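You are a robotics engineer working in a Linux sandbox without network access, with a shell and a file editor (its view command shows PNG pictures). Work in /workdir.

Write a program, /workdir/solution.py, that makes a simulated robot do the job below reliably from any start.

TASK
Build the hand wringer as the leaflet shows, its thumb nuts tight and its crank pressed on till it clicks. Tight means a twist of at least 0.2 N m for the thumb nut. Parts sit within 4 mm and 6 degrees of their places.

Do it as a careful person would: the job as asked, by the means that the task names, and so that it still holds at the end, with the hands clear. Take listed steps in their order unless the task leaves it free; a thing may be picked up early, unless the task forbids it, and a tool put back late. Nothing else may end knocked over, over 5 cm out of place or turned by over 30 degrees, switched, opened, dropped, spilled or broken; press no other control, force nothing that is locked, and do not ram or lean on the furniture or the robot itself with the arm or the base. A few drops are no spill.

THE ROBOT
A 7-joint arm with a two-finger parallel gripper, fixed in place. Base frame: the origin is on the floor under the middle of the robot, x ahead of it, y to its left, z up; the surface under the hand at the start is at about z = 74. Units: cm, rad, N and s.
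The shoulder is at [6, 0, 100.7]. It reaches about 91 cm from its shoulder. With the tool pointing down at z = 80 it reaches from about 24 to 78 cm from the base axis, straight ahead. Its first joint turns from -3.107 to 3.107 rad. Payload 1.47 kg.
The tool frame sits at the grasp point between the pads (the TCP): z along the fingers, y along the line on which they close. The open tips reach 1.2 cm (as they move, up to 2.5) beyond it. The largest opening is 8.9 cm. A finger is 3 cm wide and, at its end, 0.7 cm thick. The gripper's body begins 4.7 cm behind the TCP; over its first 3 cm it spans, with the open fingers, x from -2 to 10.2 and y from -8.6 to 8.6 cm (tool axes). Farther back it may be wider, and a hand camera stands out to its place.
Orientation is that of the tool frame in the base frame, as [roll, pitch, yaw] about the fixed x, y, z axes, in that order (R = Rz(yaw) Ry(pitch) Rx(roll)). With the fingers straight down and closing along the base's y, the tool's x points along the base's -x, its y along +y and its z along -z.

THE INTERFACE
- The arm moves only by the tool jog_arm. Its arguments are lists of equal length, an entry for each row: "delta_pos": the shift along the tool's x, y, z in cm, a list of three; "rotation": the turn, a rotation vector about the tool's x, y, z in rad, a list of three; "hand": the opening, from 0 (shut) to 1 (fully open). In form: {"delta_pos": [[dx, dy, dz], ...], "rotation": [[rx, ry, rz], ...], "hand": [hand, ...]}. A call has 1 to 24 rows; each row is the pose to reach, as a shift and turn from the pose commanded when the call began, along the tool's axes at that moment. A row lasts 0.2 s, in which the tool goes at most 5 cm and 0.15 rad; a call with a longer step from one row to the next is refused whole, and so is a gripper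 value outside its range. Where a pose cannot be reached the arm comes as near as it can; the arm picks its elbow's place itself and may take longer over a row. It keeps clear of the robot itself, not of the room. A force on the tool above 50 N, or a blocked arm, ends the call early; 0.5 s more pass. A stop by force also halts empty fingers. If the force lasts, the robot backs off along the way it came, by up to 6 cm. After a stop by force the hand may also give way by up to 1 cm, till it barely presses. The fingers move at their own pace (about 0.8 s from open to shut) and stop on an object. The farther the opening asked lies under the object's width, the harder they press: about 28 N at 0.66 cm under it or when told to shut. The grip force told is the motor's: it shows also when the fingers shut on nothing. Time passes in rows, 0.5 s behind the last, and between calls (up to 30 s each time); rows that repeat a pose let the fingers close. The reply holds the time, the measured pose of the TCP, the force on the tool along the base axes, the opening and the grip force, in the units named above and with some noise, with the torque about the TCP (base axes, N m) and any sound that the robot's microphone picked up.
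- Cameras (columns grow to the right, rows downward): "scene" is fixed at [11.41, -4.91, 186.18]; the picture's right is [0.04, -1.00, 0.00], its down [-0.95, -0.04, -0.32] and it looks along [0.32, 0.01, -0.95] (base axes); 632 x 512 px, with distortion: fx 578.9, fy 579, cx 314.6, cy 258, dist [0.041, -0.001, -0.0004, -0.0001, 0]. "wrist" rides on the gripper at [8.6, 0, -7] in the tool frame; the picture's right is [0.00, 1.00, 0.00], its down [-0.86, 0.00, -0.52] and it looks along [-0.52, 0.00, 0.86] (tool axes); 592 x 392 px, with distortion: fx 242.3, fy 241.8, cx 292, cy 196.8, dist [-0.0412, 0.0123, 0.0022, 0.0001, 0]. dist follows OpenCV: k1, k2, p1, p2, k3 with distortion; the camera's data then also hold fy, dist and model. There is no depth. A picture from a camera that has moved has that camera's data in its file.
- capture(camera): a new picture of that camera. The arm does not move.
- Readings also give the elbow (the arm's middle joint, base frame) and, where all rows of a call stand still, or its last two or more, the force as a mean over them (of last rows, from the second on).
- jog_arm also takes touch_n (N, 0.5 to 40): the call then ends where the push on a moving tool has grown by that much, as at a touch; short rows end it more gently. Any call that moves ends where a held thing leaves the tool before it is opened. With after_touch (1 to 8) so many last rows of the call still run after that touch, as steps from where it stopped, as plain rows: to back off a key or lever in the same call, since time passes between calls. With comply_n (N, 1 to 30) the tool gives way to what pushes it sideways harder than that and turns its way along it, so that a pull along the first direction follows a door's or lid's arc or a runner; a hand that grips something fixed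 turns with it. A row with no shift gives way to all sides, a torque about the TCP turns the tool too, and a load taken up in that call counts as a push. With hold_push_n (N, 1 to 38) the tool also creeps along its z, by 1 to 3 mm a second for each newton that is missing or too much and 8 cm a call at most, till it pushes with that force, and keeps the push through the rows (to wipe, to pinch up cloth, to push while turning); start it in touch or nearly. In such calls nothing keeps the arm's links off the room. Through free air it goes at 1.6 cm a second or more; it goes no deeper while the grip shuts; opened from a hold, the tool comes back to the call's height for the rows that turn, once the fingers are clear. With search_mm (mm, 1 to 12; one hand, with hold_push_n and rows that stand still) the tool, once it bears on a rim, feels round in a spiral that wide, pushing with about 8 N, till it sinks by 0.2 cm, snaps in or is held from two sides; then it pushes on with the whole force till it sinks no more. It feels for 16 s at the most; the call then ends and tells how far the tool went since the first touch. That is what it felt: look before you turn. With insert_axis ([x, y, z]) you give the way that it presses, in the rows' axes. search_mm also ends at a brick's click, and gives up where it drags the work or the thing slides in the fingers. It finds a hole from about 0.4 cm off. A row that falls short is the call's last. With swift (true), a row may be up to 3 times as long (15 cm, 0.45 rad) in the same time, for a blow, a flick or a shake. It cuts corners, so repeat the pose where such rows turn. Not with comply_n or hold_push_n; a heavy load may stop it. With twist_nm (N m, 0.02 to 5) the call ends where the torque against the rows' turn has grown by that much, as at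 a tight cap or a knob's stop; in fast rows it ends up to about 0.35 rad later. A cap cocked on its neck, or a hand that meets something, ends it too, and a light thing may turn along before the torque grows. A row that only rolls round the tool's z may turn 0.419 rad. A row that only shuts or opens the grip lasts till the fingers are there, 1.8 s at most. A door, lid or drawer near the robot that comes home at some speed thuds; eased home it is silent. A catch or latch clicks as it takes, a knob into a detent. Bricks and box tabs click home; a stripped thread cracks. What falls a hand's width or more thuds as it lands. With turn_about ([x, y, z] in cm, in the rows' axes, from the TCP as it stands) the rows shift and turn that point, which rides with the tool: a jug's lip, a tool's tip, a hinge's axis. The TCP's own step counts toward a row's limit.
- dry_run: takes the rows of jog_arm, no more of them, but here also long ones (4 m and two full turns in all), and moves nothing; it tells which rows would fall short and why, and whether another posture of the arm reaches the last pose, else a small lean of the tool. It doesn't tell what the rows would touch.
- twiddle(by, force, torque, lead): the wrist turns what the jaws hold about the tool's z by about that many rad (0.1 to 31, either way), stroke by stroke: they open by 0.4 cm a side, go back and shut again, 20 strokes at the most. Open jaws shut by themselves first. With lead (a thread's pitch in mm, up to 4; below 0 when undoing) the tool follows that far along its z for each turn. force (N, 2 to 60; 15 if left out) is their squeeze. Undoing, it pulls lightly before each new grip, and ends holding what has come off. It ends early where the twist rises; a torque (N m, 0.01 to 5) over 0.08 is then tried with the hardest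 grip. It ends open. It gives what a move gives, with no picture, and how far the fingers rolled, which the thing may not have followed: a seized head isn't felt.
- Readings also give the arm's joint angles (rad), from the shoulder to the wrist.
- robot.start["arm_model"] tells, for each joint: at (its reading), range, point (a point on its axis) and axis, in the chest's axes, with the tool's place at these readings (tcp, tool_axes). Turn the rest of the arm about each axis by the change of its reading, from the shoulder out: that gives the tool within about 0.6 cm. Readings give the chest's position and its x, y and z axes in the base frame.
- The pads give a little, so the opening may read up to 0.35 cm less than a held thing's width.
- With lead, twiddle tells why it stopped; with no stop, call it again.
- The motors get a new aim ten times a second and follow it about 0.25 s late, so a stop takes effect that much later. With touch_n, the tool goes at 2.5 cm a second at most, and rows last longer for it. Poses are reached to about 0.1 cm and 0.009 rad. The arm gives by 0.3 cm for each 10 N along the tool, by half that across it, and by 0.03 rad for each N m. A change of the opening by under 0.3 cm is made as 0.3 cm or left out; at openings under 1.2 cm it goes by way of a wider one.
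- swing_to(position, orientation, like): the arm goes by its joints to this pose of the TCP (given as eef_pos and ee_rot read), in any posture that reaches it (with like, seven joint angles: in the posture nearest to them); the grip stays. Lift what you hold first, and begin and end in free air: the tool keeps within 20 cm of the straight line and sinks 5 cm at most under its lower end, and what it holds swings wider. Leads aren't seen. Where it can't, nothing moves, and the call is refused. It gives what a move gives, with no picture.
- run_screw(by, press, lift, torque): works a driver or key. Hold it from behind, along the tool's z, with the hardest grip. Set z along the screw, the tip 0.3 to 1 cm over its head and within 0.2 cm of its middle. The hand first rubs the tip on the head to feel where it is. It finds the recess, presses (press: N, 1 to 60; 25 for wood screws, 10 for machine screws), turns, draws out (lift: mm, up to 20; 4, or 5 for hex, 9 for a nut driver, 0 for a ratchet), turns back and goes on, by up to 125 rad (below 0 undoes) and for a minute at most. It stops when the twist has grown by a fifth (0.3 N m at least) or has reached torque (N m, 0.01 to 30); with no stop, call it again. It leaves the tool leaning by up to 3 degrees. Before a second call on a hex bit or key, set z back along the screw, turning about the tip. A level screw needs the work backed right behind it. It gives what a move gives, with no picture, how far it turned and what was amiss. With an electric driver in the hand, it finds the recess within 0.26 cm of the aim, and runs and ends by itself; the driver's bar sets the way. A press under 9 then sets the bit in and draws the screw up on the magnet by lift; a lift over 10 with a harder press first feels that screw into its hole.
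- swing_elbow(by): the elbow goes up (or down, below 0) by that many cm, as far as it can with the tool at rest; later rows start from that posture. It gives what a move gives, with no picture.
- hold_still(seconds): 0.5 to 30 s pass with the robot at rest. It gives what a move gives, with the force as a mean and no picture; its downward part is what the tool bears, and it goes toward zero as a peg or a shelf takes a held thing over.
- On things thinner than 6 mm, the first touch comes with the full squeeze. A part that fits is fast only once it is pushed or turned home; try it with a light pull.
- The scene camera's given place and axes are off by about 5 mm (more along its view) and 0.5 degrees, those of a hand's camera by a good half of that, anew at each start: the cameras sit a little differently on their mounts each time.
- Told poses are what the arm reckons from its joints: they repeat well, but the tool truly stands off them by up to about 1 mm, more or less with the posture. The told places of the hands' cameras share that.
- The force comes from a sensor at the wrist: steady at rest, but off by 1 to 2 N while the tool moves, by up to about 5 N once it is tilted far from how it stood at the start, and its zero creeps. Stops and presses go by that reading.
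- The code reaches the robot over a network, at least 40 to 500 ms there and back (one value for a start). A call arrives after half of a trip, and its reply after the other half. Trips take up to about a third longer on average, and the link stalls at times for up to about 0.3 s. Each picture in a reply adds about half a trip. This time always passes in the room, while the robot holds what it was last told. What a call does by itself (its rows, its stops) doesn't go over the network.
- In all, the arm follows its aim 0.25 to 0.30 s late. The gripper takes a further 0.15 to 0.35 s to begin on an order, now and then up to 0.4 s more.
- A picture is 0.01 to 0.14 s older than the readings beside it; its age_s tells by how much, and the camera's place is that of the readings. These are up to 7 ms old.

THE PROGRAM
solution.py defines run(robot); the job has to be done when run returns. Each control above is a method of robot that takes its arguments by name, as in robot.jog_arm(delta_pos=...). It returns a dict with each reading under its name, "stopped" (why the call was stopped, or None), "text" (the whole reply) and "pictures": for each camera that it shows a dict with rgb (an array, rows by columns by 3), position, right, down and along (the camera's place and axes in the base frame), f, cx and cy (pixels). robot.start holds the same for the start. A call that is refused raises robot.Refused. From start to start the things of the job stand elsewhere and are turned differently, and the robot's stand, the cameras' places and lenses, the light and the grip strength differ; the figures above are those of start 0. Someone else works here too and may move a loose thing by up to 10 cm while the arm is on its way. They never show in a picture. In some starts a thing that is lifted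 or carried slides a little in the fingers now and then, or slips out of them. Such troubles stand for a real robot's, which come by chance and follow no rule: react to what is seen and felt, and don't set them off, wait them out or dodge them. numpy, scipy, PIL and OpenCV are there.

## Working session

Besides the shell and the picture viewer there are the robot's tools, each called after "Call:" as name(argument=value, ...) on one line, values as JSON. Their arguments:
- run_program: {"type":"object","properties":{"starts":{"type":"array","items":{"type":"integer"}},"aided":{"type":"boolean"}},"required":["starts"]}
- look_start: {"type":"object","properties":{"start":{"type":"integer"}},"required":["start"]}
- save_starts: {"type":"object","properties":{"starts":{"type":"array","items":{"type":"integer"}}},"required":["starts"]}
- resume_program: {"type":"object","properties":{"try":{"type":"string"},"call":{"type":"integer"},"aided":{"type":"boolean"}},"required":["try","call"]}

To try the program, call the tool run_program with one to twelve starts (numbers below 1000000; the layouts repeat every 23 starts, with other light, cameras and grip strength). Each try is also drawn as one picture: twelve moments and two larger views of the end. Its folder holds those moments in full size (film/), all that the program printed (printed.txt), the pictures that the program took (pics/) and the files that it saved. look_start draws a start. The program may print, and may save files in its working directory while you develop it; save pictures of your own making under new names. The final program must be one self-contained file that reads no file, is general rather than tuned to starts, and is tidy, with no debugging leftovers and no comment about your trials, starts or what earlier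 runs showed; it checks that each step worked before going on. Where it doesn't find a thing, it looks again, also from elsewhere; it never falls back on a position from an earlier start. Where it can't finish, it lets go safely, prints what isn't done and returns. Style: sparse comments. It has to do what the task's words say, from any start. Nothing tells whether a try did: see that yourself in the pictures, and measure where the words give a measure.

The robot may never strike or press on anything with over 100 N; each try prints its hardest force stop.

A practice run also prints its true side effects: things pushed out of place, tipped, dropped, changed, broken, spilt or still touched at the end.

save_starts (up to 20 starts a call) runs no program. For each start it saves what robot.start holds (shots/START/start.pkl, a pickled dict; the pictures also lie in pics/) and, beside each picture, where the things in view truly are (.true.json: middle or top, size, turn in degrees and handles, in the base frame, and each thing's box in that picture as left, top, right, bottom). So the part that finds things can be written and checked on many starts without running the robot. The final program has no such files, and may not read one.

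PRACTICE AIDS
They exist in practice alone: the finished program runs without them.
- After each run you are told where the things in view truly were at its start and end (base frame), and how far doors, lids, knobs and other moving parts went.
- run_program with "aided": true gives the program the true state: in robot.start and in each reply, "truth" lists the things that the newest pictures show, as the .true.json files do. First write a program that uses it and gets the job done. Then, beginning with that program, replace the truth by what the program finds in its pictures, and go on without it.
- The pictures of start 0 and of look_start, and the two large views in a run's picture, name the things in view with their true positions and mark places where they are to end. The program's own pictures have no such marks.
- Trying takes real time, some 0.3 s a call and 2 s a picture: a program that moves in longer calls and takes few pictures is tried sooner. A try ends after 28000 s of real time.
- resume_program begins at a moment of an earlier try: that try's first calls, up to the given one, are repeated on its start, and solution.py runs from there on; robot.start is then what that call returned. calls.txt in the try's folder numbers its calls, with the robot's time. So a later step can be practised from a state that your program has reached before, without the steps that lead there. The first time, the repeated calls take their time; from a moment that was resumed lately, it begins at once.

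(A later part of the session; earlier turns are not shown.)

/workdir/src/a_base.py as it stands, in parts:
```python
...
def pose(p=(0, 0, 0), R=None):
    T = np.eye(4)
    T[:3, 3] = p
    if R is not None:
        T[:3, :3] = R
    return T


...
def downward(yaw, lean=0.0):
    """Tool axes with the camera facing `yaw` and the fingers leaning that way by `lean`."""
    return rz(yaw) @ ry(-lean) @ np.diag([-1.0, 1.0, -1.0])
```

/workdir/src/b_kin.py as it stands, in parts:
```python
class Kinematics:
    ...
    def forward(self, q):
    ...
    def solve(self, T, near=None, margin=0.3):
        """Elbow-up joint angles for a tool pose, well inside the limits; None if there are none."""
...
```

View /workdir/runs/014_start0/film.png

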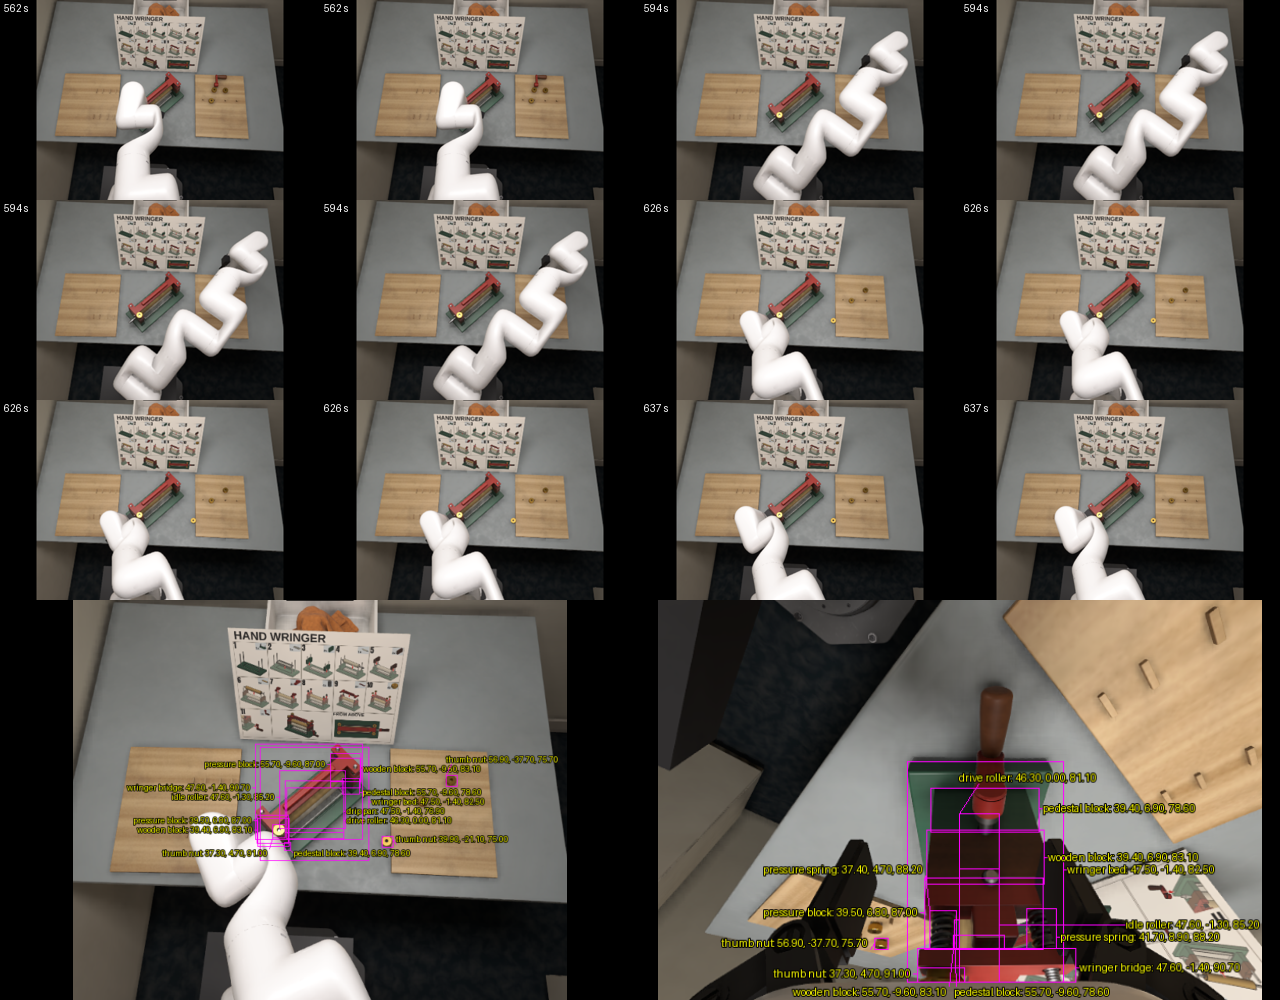

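View /workdir/tmp/a.png

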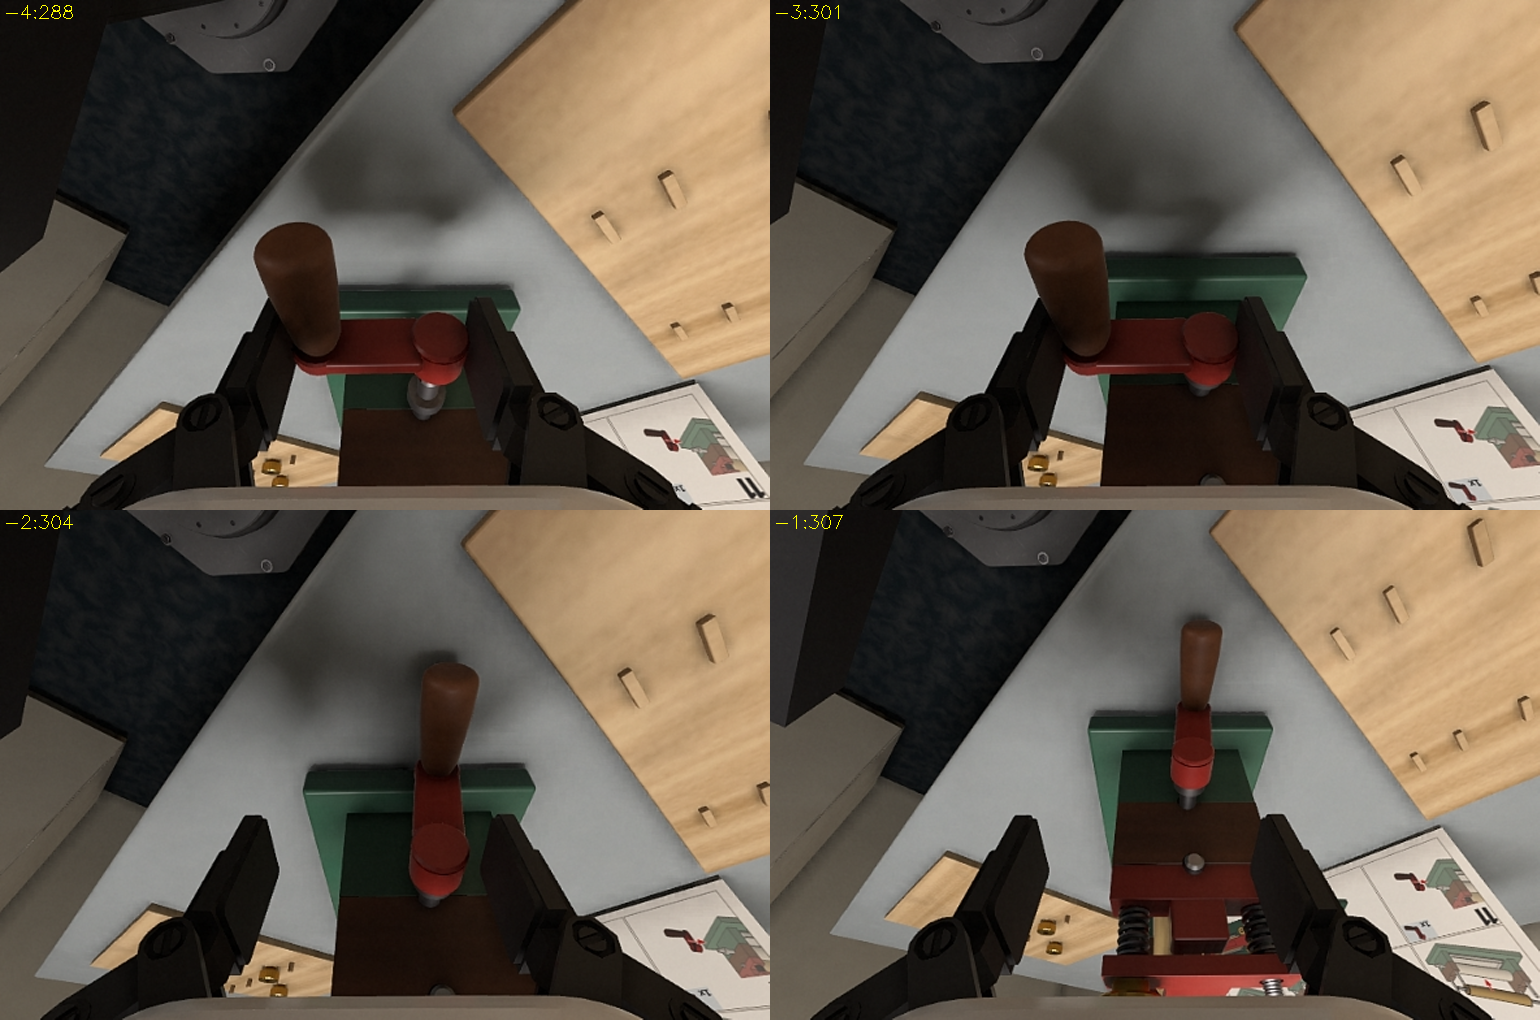

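View /workdir/tmp/sheet0.png

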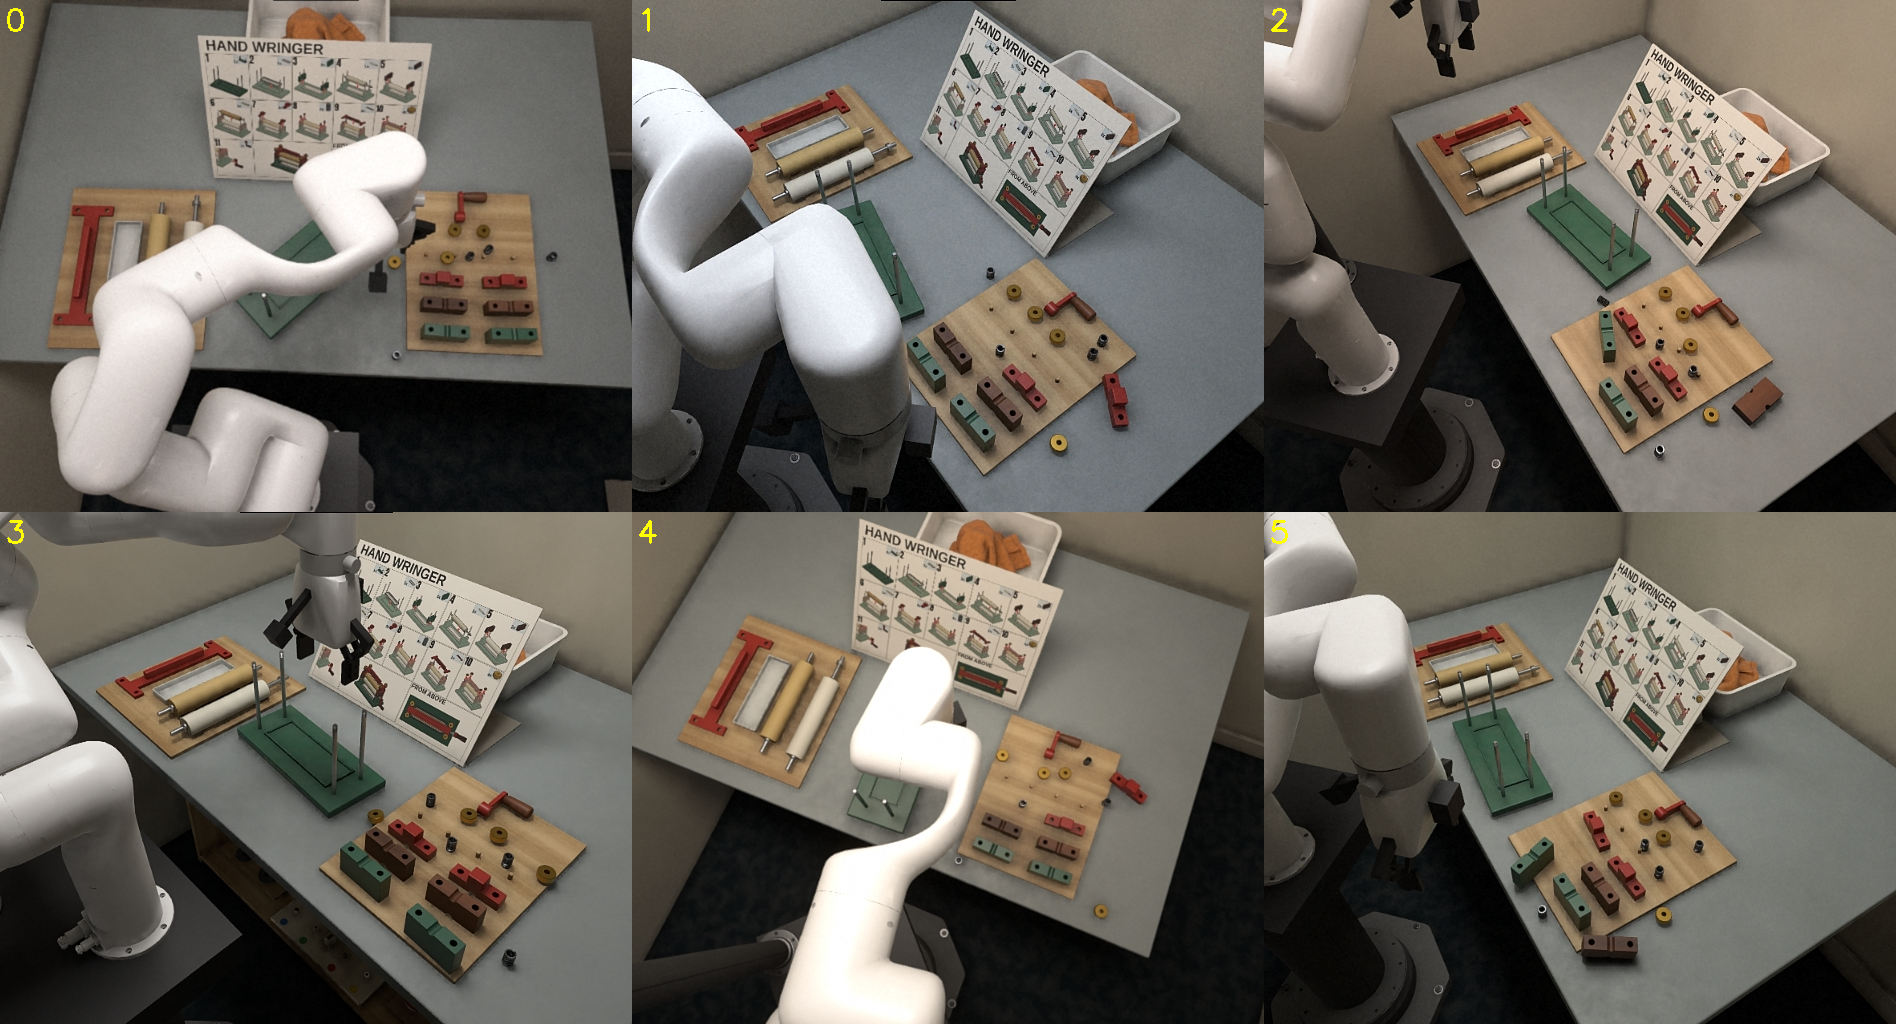

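```bash
cd /workdir; cat > tmp/k2.py <<'EOF'
import pickle,json,glob,numpy as np,math
for n in list(range(23))+[23,25,31,48,1013]:
    s=pickle.load(open(f'shots/{n}/start.pkl','rb'))
    t=json.load(open(glob.glob(f'shots/{n}/pics/*scene.true.json')[0]))
    t=t if isinstance(t,list) else t.get('things',t)
    az=[math.degrees(math.atan2(x['middle'][1],x['middle'][0]-6)) for x in t]
    r=[math.hypot(x['middle'][1],x['middle'][0]-6) for x in t]
    p=s['eef_pos']; c=s['pictures']['scene']
    print(n,p,s['ee_rot'],'az %.0f'%math.degrees(math.atan2(p[1],p[0]-6)),'parts az %.0f..%.0f r %.0f..%.0f'%(min(az),max(az),min(r),max(r)),np.round(c['position'],0),np.round(c['along'],2))
print(t[0])
print(s.keys())
EOF
python3 tmp/k2.py
```

```text
Traceback (most recent call last):
  File "/workdir/tmp/k2.py", line 6, in <module>
    az=[math.degrees(math.atan2(x['middle'][1],x['middle'][0]-6)) for x in t]
                                ~^^^^^^^^^^
KeyError: 'middle'
```

```bash
cd /workdir; sed -i "s/x\['middle'\]/(x.get('middle') or x['top'])/g" tmp/k2.py; python3 tmp/k2.py; python3 -c "
import json;t=json.load(open('/workdir/shots/2/pics/'+[f for f in __import__('os').listdir('/workdir/shots/2/pics') if 'scene.true' in f][0]))
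for x in (t if isinstance(t,list) else t['things']): print(x)"
```

```text
{'name': 'wringer bed', 'centre': [38.9, 41.0, 82.5], 'size': [29.0, 13.0, 17.1], 'yaw': -37.0, 'tilt': 0, 'foot_top_z': [74.0, 91.1], 'box': [263, 146, 388, 291]}
{'name': 'drip pan', 'centre': [9.1, 63.9, 75.7], 'size': [18.0, 5.6, 1.6], 'yaw': 47.0, 'tilt': 0, 'foot_top_z': [74.9, 76.5], 'box': [196, 125, 267, 164]}
{'name': 'pedestal block', 'centre': [49.2, 15.3, 77.4], 'size': [2.2, 8.2, 5.0], 'yaw': -161.0, 'tilt': 0, 'foot_top_z': [74.9, 79.9], 'box': [335, 310, 352, 363]}
{'name': 'wooden block', 'centre': [77.8, 10.6, 75.1], 'size': [2.2, 8.2, 4.1], 'yaw': 137.0, 'tilt': 90, 'foot_top_z': [74.0, 76.2], 'box': [467, 377, 520, 427]}
{'name': 'pressure block', 'centre': [52.9, 19.2, 76.7], 'size': [2.2, 8.2, 3.6], 'yaw': 43.0, 'tilt': 0, 'foot_top_z': [74.9, 78.5], 'box': [349, 307, 382, 348]}
{'name': 'pedestal block', 'centre': [53.9, 2.7, 77.4], 'size': [2.2, 8.2, 5.0], 'yaw': 47.0, 'tilt': 0, 'foot_top_z': [74.9, 79.9], 'box': [335, 377, 374, 434]}
{'name': 'wooden block', 'centre': [57.8, 6.6, 76.9], 'size': [2.2, 8.2, 4.1], 'yaw': 47.0, 'tilt': 0, 'foot_top_z': [74.9, 79.0], 'box': [359, 364, 401, 417]}
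{'name': 'pressure block', 'centre': [61.7, 10.5, 76.7], 'size': [2.2, 8.2, 3.6], 'yaw': 47.0, 'tilt': 0, 'foot_top_z': [74.9, 78.5], 'box': [384, 356, 424, 402]}
{'name': 'drive roller', 'centre': [19.1, 54.7, 76.9], 'size': [4.0, 4.0, 29.3], 'yaw': -43.0, 'tilt': 90, 'foot_top_z': [74.8, 79.0], 'box': [202, 149, 309, 197]}
{'name': 'idle roller', 'centre': [13.9, 59.4, 76.9], 'size': [4.0, 4.0, 26.0], 'yaw': -43.0, 'tilt': 90, 'foot_top_z': [74.8, 79.0], 'box': [195, 135, 289, 178]}
{'name': 'wringer bridge', 'centre': [3.2, 69.3, 76.2], 'size': [25.2, 8.4, 2.6], 'yaw': 47.0, 'tilt': 0, 'foot_top_z': [74.9, 77.5], 'box': [168, 105, 267, 157]}
{'name': 'pressure spring', 'centre': [46.5, 24.5, 74.7], 'size': [1.4, 1.4, 2.4], 'yaw': -116.0, 'tilt': 90, 'foot_top_z': [73.7, 75.7], 'box': [333, 296, 346, 307]}
{'name': 'pressure spring', 'centre': [65.9, 12.9, 76.1], 'size': [1.4, 1.4, 2.4], 'yaw': 55.0, 'tilt': 0, 'foot_top_z': [74.9, 77.3], 'box': [424, 365, 434, 378]}
{'name': 'pressure spring', 'centre': [59.3, 16.8, 76.1], 'size': [1.4, 1.4, 2.4], 'yaw': -130.0, 'tilt': 0, 'foot_top_z': [74.9, 77.3], 'box': [391, 338, 400, 351]}
{'name': 'pressure spring', 'centre': [62.2, -2.5, 75.2], 'size': [1.4, 1.4, 2.4], 'yaw': 144.0, 'tilt': 0, 'foot_top_z': [74.0, 76.4], 'box': [390, 445, 401, 458]}
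{'name': 'thumb nut', 'centre': [58.5, 28.8, 75.7], 'size': [2.6, 2.6, 1.6], 'yaw': -45.0, 'tilt': 0, 'foot_top_z': [74.9, 76.5], 'box': [395, 286, 408, 300]}Traceback (most recent call last):
  File "/workdir/tmp/k2.py", line 6, in <module>
    az=[math.degrees(math.atan2((x.get('middle') or x['top'])[1],(x.get('middle') or x['top'])[0]-6)) for x in t]
                                                    ~^^^^^^^
KeyError: 'top'
```

View /workdir/tmp/sheet1.png

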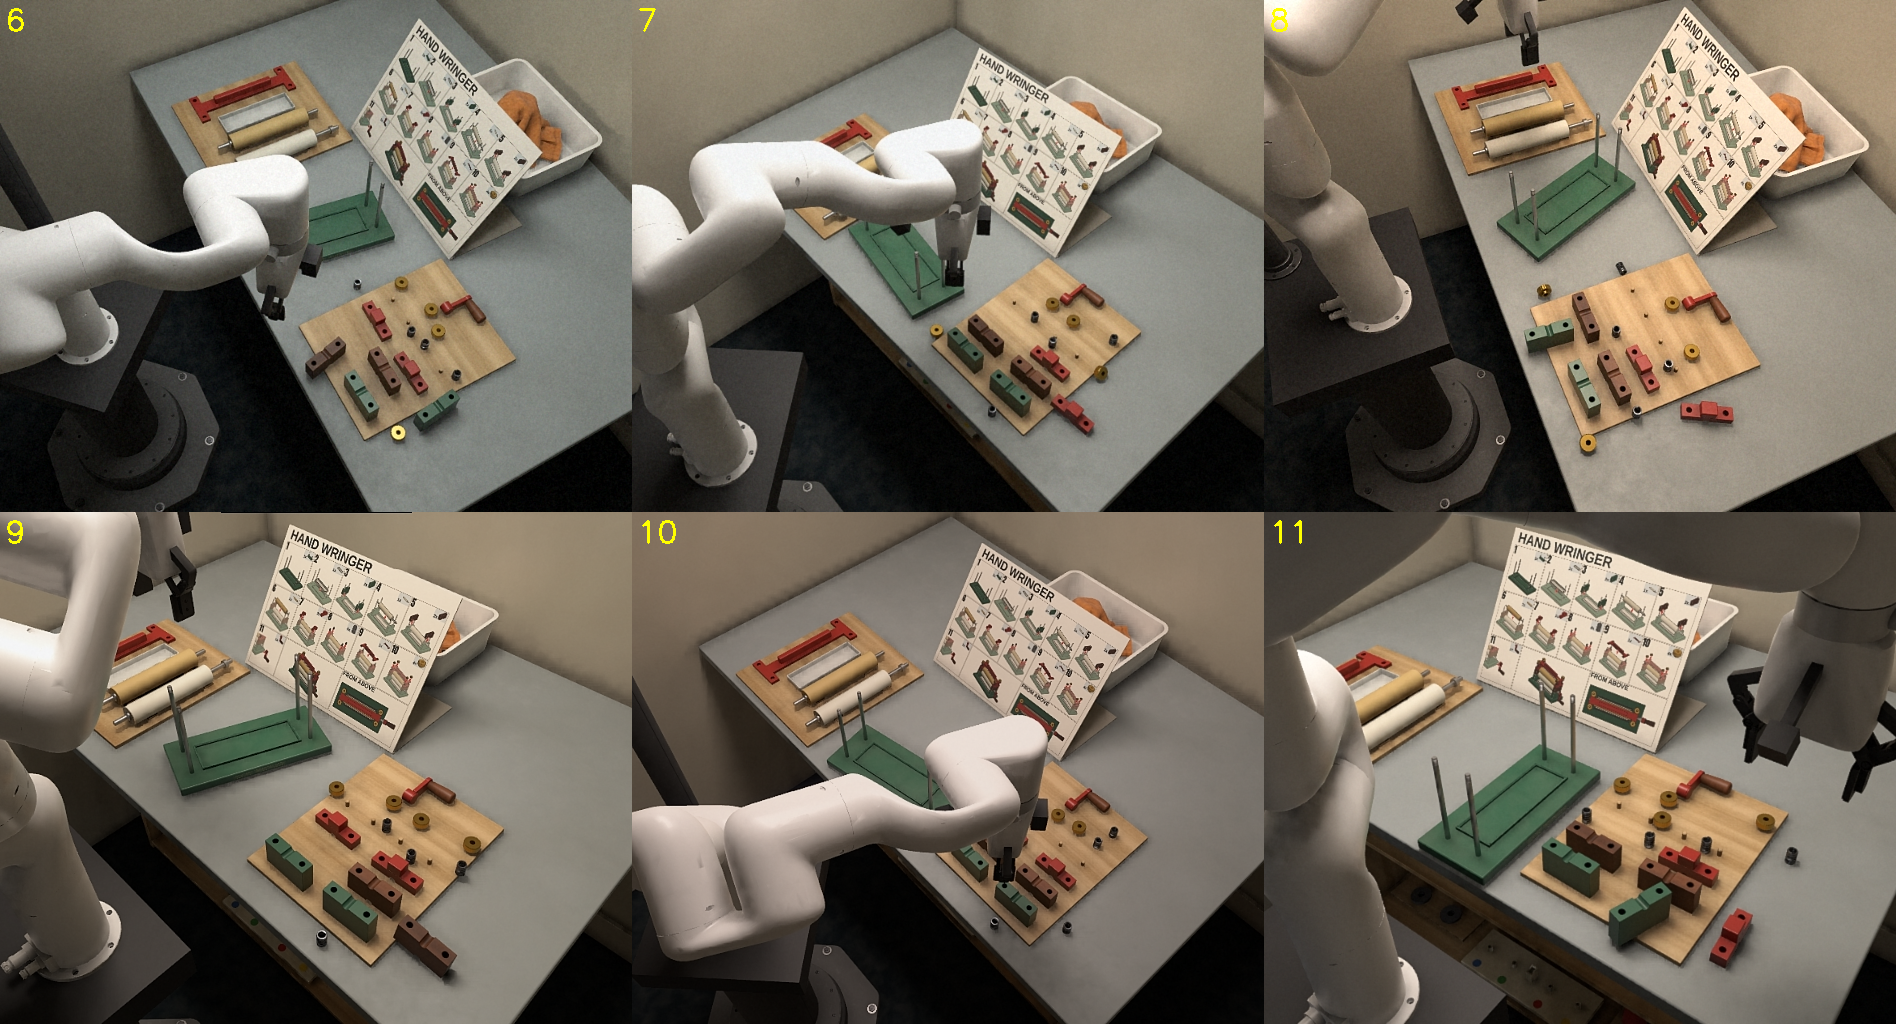

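```bash
cd /workdir; sed -i "s/(x.get('middle') or x\['top'\])/x['centre']/g" tmp/k2.py; python3 tmp/k2.py
```

```text
0 [44.45, -12.93, 99.91] [-3.142, 0.0, 3.142] az -19 parts az -55..46 r 32..69 [ 11.  -5. 186.] [ 0.32  0.01 -0.95]
1 [45.85, -6.51, 107.35] [-3.14, 0.0, -3.14] az -9 parts az 12..91 r 43..77 [ 56. -24. 168.] [-0.08  0.58 -0.81]
2 [9.7, 51.78, 107.7] [3.142, 0.0, 3.141] az 86 parts az -3..92 r 46..73 [ 56. -32. 164.] [-0.15  0.59 -0.79]
3 [46.27, 1.16, 99.62] [3.138, 0.0, 3.14] az 2 parts az -50..51 r 35..65 [ -8. -55. 149.] [ 0.5   0.55 -0.67]
4 [31.38, 34.79, 108.19] [-3.142, 0.0, 3.141] az 54 parts az 14..95 r 31..78 [ 25.  11. 188.] [ 0.1   0.24 -0.97]
5 [45.7, -7.68, 102.17] [-3.14, 0.0, -3.138] az -11 parts az -3..87 r 45..77 [ 72. -38. 155.] [-0.17  0.66 -0.73]
6 [45.8, 6.24, 103.93] [3.14, -0.004, 3.14] az 9 parts az 3..84 r 47..72 [ 65. -43. 197.] [-0.16  0.52 -0.84]
7 [46.59, 26.06, 100.48] [-3.142, 0.0, 3.141] az 33 parts az 10..88 r 46..81 [ 51. -49. 191.] [-0.04  0.63 -0.78]
8 [46.13, 26.82, 102.5] [3.141, 0.0, -3.141] az 34 parts az -47..51 r 31..65 [ 21. -61. 163.] [ 0.22  0.53 -0.82]
9 [38.49, 14.09, 109.75] [3.14, 0.002, -3.141] az 23 parts az -49..52 r 32..70 [ -2. -56. 153.] [ 0.51  0.5  -0.7 ]
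10 [50.22, 1.39, 99.06] [3.141, 0.0, -3.138] az 2 parts az -1..93 r 39..70 [ 44. -55. 193.] [-0.04  0.61 -0.79]
11 [37.47, -34.99, 106.16] [-3.141, 0.002, -3.142] az -48 parts az -43..55 r 30..73 [-16. -48. 147.] [ 0.63  0.45 -0.63]
12 [11.99, 48.56, 101.18] [3.142, 0.0, -3.141] az 83 parts az 7..89 r 46..80 [ 49. -26. 163.] [-0.06  0.61 -0.79]
13 [36.7, 13.63, 108.7] [3.141, 0.0, -3.14] az 24 parts az 7..89 r 45..74 [ 58. -39. 152.] [-0.16  0.69 -0.71]
14 [46.41, 26.41, 101.15] [3.141, 0.002, -3.142] az 33 parts az 10..87 r 50..77 [ 55. -38. 145.] [-0.11  0.73 -0.67]
15 [42.11, -19.23, 105.16] [-3.14, 0.0, -3.141] az -28 parts az -51..49 r 38..69 [ 11. -75. 148.] [ 0.32  0.66 -0.69]
16 [34.05, 11.39, 105.33] [-3.141, 0.002, -3.141] az 22 parts az 11..91 r 41..76 [ 55. -27. 161.] [-0.03  0.62 -0.79]
17 [44.62, 4.18, 100.47] [-3.141, 0.002, -3.142] az 6 parts az 3..91 r 41..74 [ 53. -33. 161.] [-0.13  0.62 -0.77]
18 [28.42, -23.13, 108.07] [3.142, 0.0, -3.142] az -46 parts az -52..47 r 31..66 [  6. -77. 197.] [ 0.25  0.49 -0.83]
19 [13.5, 35.13, 100.74] [-3.142, 0.0, 3.14] az 78 parts az 17..92 r 42..80 [ 36. -29. 155.] [ 0.03  0.7  -0.72]
20 [38.66, 6.08, 109.32] [3.141, 0.0, 3.142] az 11 parts az 3..86 r 46..77 [ 54. -41. 156.] [-0.05  0.69 -0.72]
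21 [50.24, -4.24, 108.39] [-3.14, -0.002, 3.141] az -5 parts az 2..87 r 45..73 [ 62. -21. 167.] [-0.19  0.52 -0.83]
22 [44.68, 12.06, 102.78] [3.14, 0.0, 3.142] az 17 parts az 3..92 r 41..71 [ -3.  39. 185.] [ 0.32  0.01 -0.95]
23 [47.76, -1.46, 102.02] [3.14, 0.004, -3.139] az -2 parts az -55..46 r 32..69 [ 20. -80. 150.] [ 0.24  0.68 -0.69]
25 [19.52, 33.67, 100.77] [-3.141, 0.002, -3.141] az 68 parts az -3..92 r 46..73 [ 48. -29. 168.] [-0.08  0.55 -0.83]
31 [39.84, -2.31, 109.75] [-3.14, 0.0, 3.14] az -4 parts az -47..51 r 31..65 [ -9. -48. 158.] [ 0.52  0.41 -0.75]
48 [45.72, -7.26, 107.81] [-3.142, 0.0, -3.14] az -10 parts az -3..92 r 46..73 [ 69. -37. 152.] [-0.19  0.68 -0.71]
1013 [22.19, 33.98, 105.45] [3.141, 0.0, -3.141] az 65 parts az 12..91 r 43..77 [ 52. -20. 173.] [-0.08  0.53 -0.84]
{'name': 'wringer bed', 'centre': [29.7, 38.8, 82.5], 'size': [29.0, 13.0, 17.1], 'yaw': 122.0, 'tilt': 0, 'foot_top_z': [74.0, 91.1], 'box': [192, 157, 307, 337]}
dict_keys(['stopped', 'text', 'time', 'eef_pos', 'ee_rot', 'ft_force', 'moment', 'grip_width', 'gripper_force', 'joint angles', 'elbow', 'chest position', 'chest axes', 'pictures', 'arm_model'])
```

```bash
cd /workdir; python3 - <<'EOF'
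import pickle,json,glob,numpy as np
S=lambda *n: ''.join(open(f'/workdir/src/{x}.py').read() for x in n)
exec(S('a_base','b_kin'))
np.set_printoptions(precision=2,suppress=True,linewidth=170)
s=pickle.load(open('shots/0/start.pkl','rb'))
K=Kinematics(s)
T=pose((50,0,90),downward(math.pi))
q=K.solve(T); F,p,a=K.forward(q); print(q); print(p); print(a); print(K.lo,K.hi)
print(s['pictures']['wrist'].keys())
for n in list(range(23))+[23,25,31,48,1013]:
    t=json.load(open(glob.glob(f'shots/{n}/pics/*scene.true.json')[0])); t=t if isinstance(t,list) else t['things']
    s=pickle.load(open(f'shots/{n}/start.pkl','rb'))
    print(n,t[0]['foot_top_z'],s['chest position'],end=' | ')
EOF
grep -n "joints allow" -r runs/011_start0/printed.txt | head -2; tail -12 runs/011_start0/printed.txt
```

```text
[ 0.   -0.01  0.    2.26  0.    0.89 -0.  ]
[[  5.98   0.01 100.7 ]
 [  5.98   0.01 100.7 ]
 [  5.58   0.01 129.99]
 [ 10.83   0.01 130.07]
 [ 42.4   -0.   114.69]
 [ 42.4   -0.   114.69]
 [ 50.    -0.   104.98]]
[[ 0.    0.    1.  ]
 [ 0.    1.    0.  ]
 [-0.01 -0.    1.  ]
 [ 0.    1.    0.  ]
 [ 0.78 -0.   -0.63]
 [ 0.    1.   -0.  ]
 [ 0.   -0.   -1.  ]]
[-3.05 -2.02 -3.05 -0.05 -3.05 -1.66 -3.05] [3.05 2.06 3.05 3.16 3.05 3.11 3.05]
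dict_keys(['position', 'right', 'down', 'along', 'f', 'cx', 'cy', 'fy', 'dist', 'model', 'age_s', 'rgb'])
0 [74.0, 91.1] [-0.02, 0.01, 100.7] | 1 [74.0, 91.1] [-0.01, 0.01, 100.71] | 2 [74.0, 91.1] [-0.0, 0.02, 100.71] | 3 [74.0, 91.1] [0.01, -0.01, 100.71] | 4 [74.0, 91.1] [0.02, -0.03, 100.7] | 5 [74.0, 91.1] [0.01, 0.02, 100.7] | 6 [74.0, 91.1] [-0.01, 0.0, 100.69] | 7 [74.0, 91.1] [0.0, 0.0, 100.7] | 8 [74.0, 91.1] [0.0, -0.0, 100.72] | 9 [74.0, 91.1] [0.0, 0.0, 100.7] | 10 [74.0, 91.1] [-0.01, 0.0, 100.7] | 11 [74.0, 91.1] [-0.01, 0.0, 100.7] | 12 [74.0, 91.1] [-0.01, -0.01, 100.69] | 13 [74.0, 91.1] [-0.01, 0.02, 100.68] | 14 [74.0, 91.1] [0.0, 0.01, 100.71] | 15 [74.0, 91.1] [-0.0, -0.0, 100.7] | 16 [74.0, 91.1] [0.01, -0.0, 100.69] | 17 [74.0, 91.1] [-0.01, 0.0, 100.71] | 18 [74.0, 91.1] [0.01, -0.0, 100.7] | 19 [74.0, 91.1] [0.01, 0.02, 100.69] | 20 [74.0, 91.1] [0.01, -0.0, 100.71] | 21 [74.0, 91.1] [-0.02, -0.0, 100.71] | 22 [74.0, 91.1] [0.0, -0.02, 100.7] | 23 [74.0, 91.1] [0.01, -0.01, 100.69] | 25 [74.0, 91.1] [-0.01, -0.01, 100.7] | 31 [74.0, 91.1] [0.01, -0.01, 100.7] | 48 [74.0, 91.1] [0.0, 0.01, 100.69] | 1013 [74.0, 91.1] [0.01, 0.0, 100.7] | put 377.1 [47.62 -1.3  92.87] err [0.08 0.01 0.32] stopped in row 4: TOUCH F [0.0, -0.2, -2.0] [0.05, -0.01, -0.01] w 1.4 28.0 
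 open 379.3 [47.5  -1.29 92.85] err [-0.12  0.01 -0.02]  F [-0.1, -0.2, 0.3] [0.02, -0.02, 0.0] w 2.16 0.1 {'mean force': [0.04, -0.18, -0.2]}
nut 392.8 [ 49.62 -19.58  76.98] err [-0.02  0.   -0.02]  F [-0.2, -0.2, 0.2] [0.04, -0.03, 0.0] w 2.68 28.0 {'mean force': [-0.14, -0.23, 0.27]}
 lifted 394.9 [ 49.63 -19.6   79.92] err [-0.01 -0.02 -0.08]  F [-0.1, -0.2, -0.6] [0.03, -0.02, 0.0] w 2.68 28.6 {'mean force': [-0.11, -0.29, -0.42]}
above 401.9 [37.35  4.77 94.78] err [ 0.02 -0.   -0.02]  F [-0.1, -0.1, -0.6] [0.02, -0.02, -0.01] w 2.68 28.5 {'mean force': [0.04, -0.25, -0.52]}
nut on 404.0 [37.32  4.76 93.91] err [-0.01 -0.01  1.01] stopped in row 6: TOUCH F [-0.2, -0.4, 0.5] [0.07, -0.07, 0.0] w 2.68 27.7 
tw 470.5 [37.32  4.79 93.42] err [0. 0. 0.]  F [-0.1, -0.3, 0.0] [0.04, -0.02, -0.01] w 4.08 0.0 {'mean force': [-0.14, -0.36, -0.02], 'fingers rolled': 18.867, 'strokes': 7}
None
tw 534.3 [37.3   4.76 92.98] err [0. 0. 0.]  F [-0.3, -0.2, -0.1] [0.02, -0.06, 0.0] w 4.08 0.1 {'mean force': [-0.21, -0.28, -0.11], 'fingers rolled': 16.249, 'strokes': 6}
None
tw 563.1 [37.26  4.71 92.93] err [0. 0. 0.] the twist at the wrist rose to the torque asked for F [0.1, -0.1, 0.0] [0.02, 0.01, -0.01] w 4.04 0.1 {'mean force': [-0.04, -0.1, 0.11], 'fingers rolled': 2.321, 'strokes': 3}
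the twist at the wrist rose to the torque asked for
```

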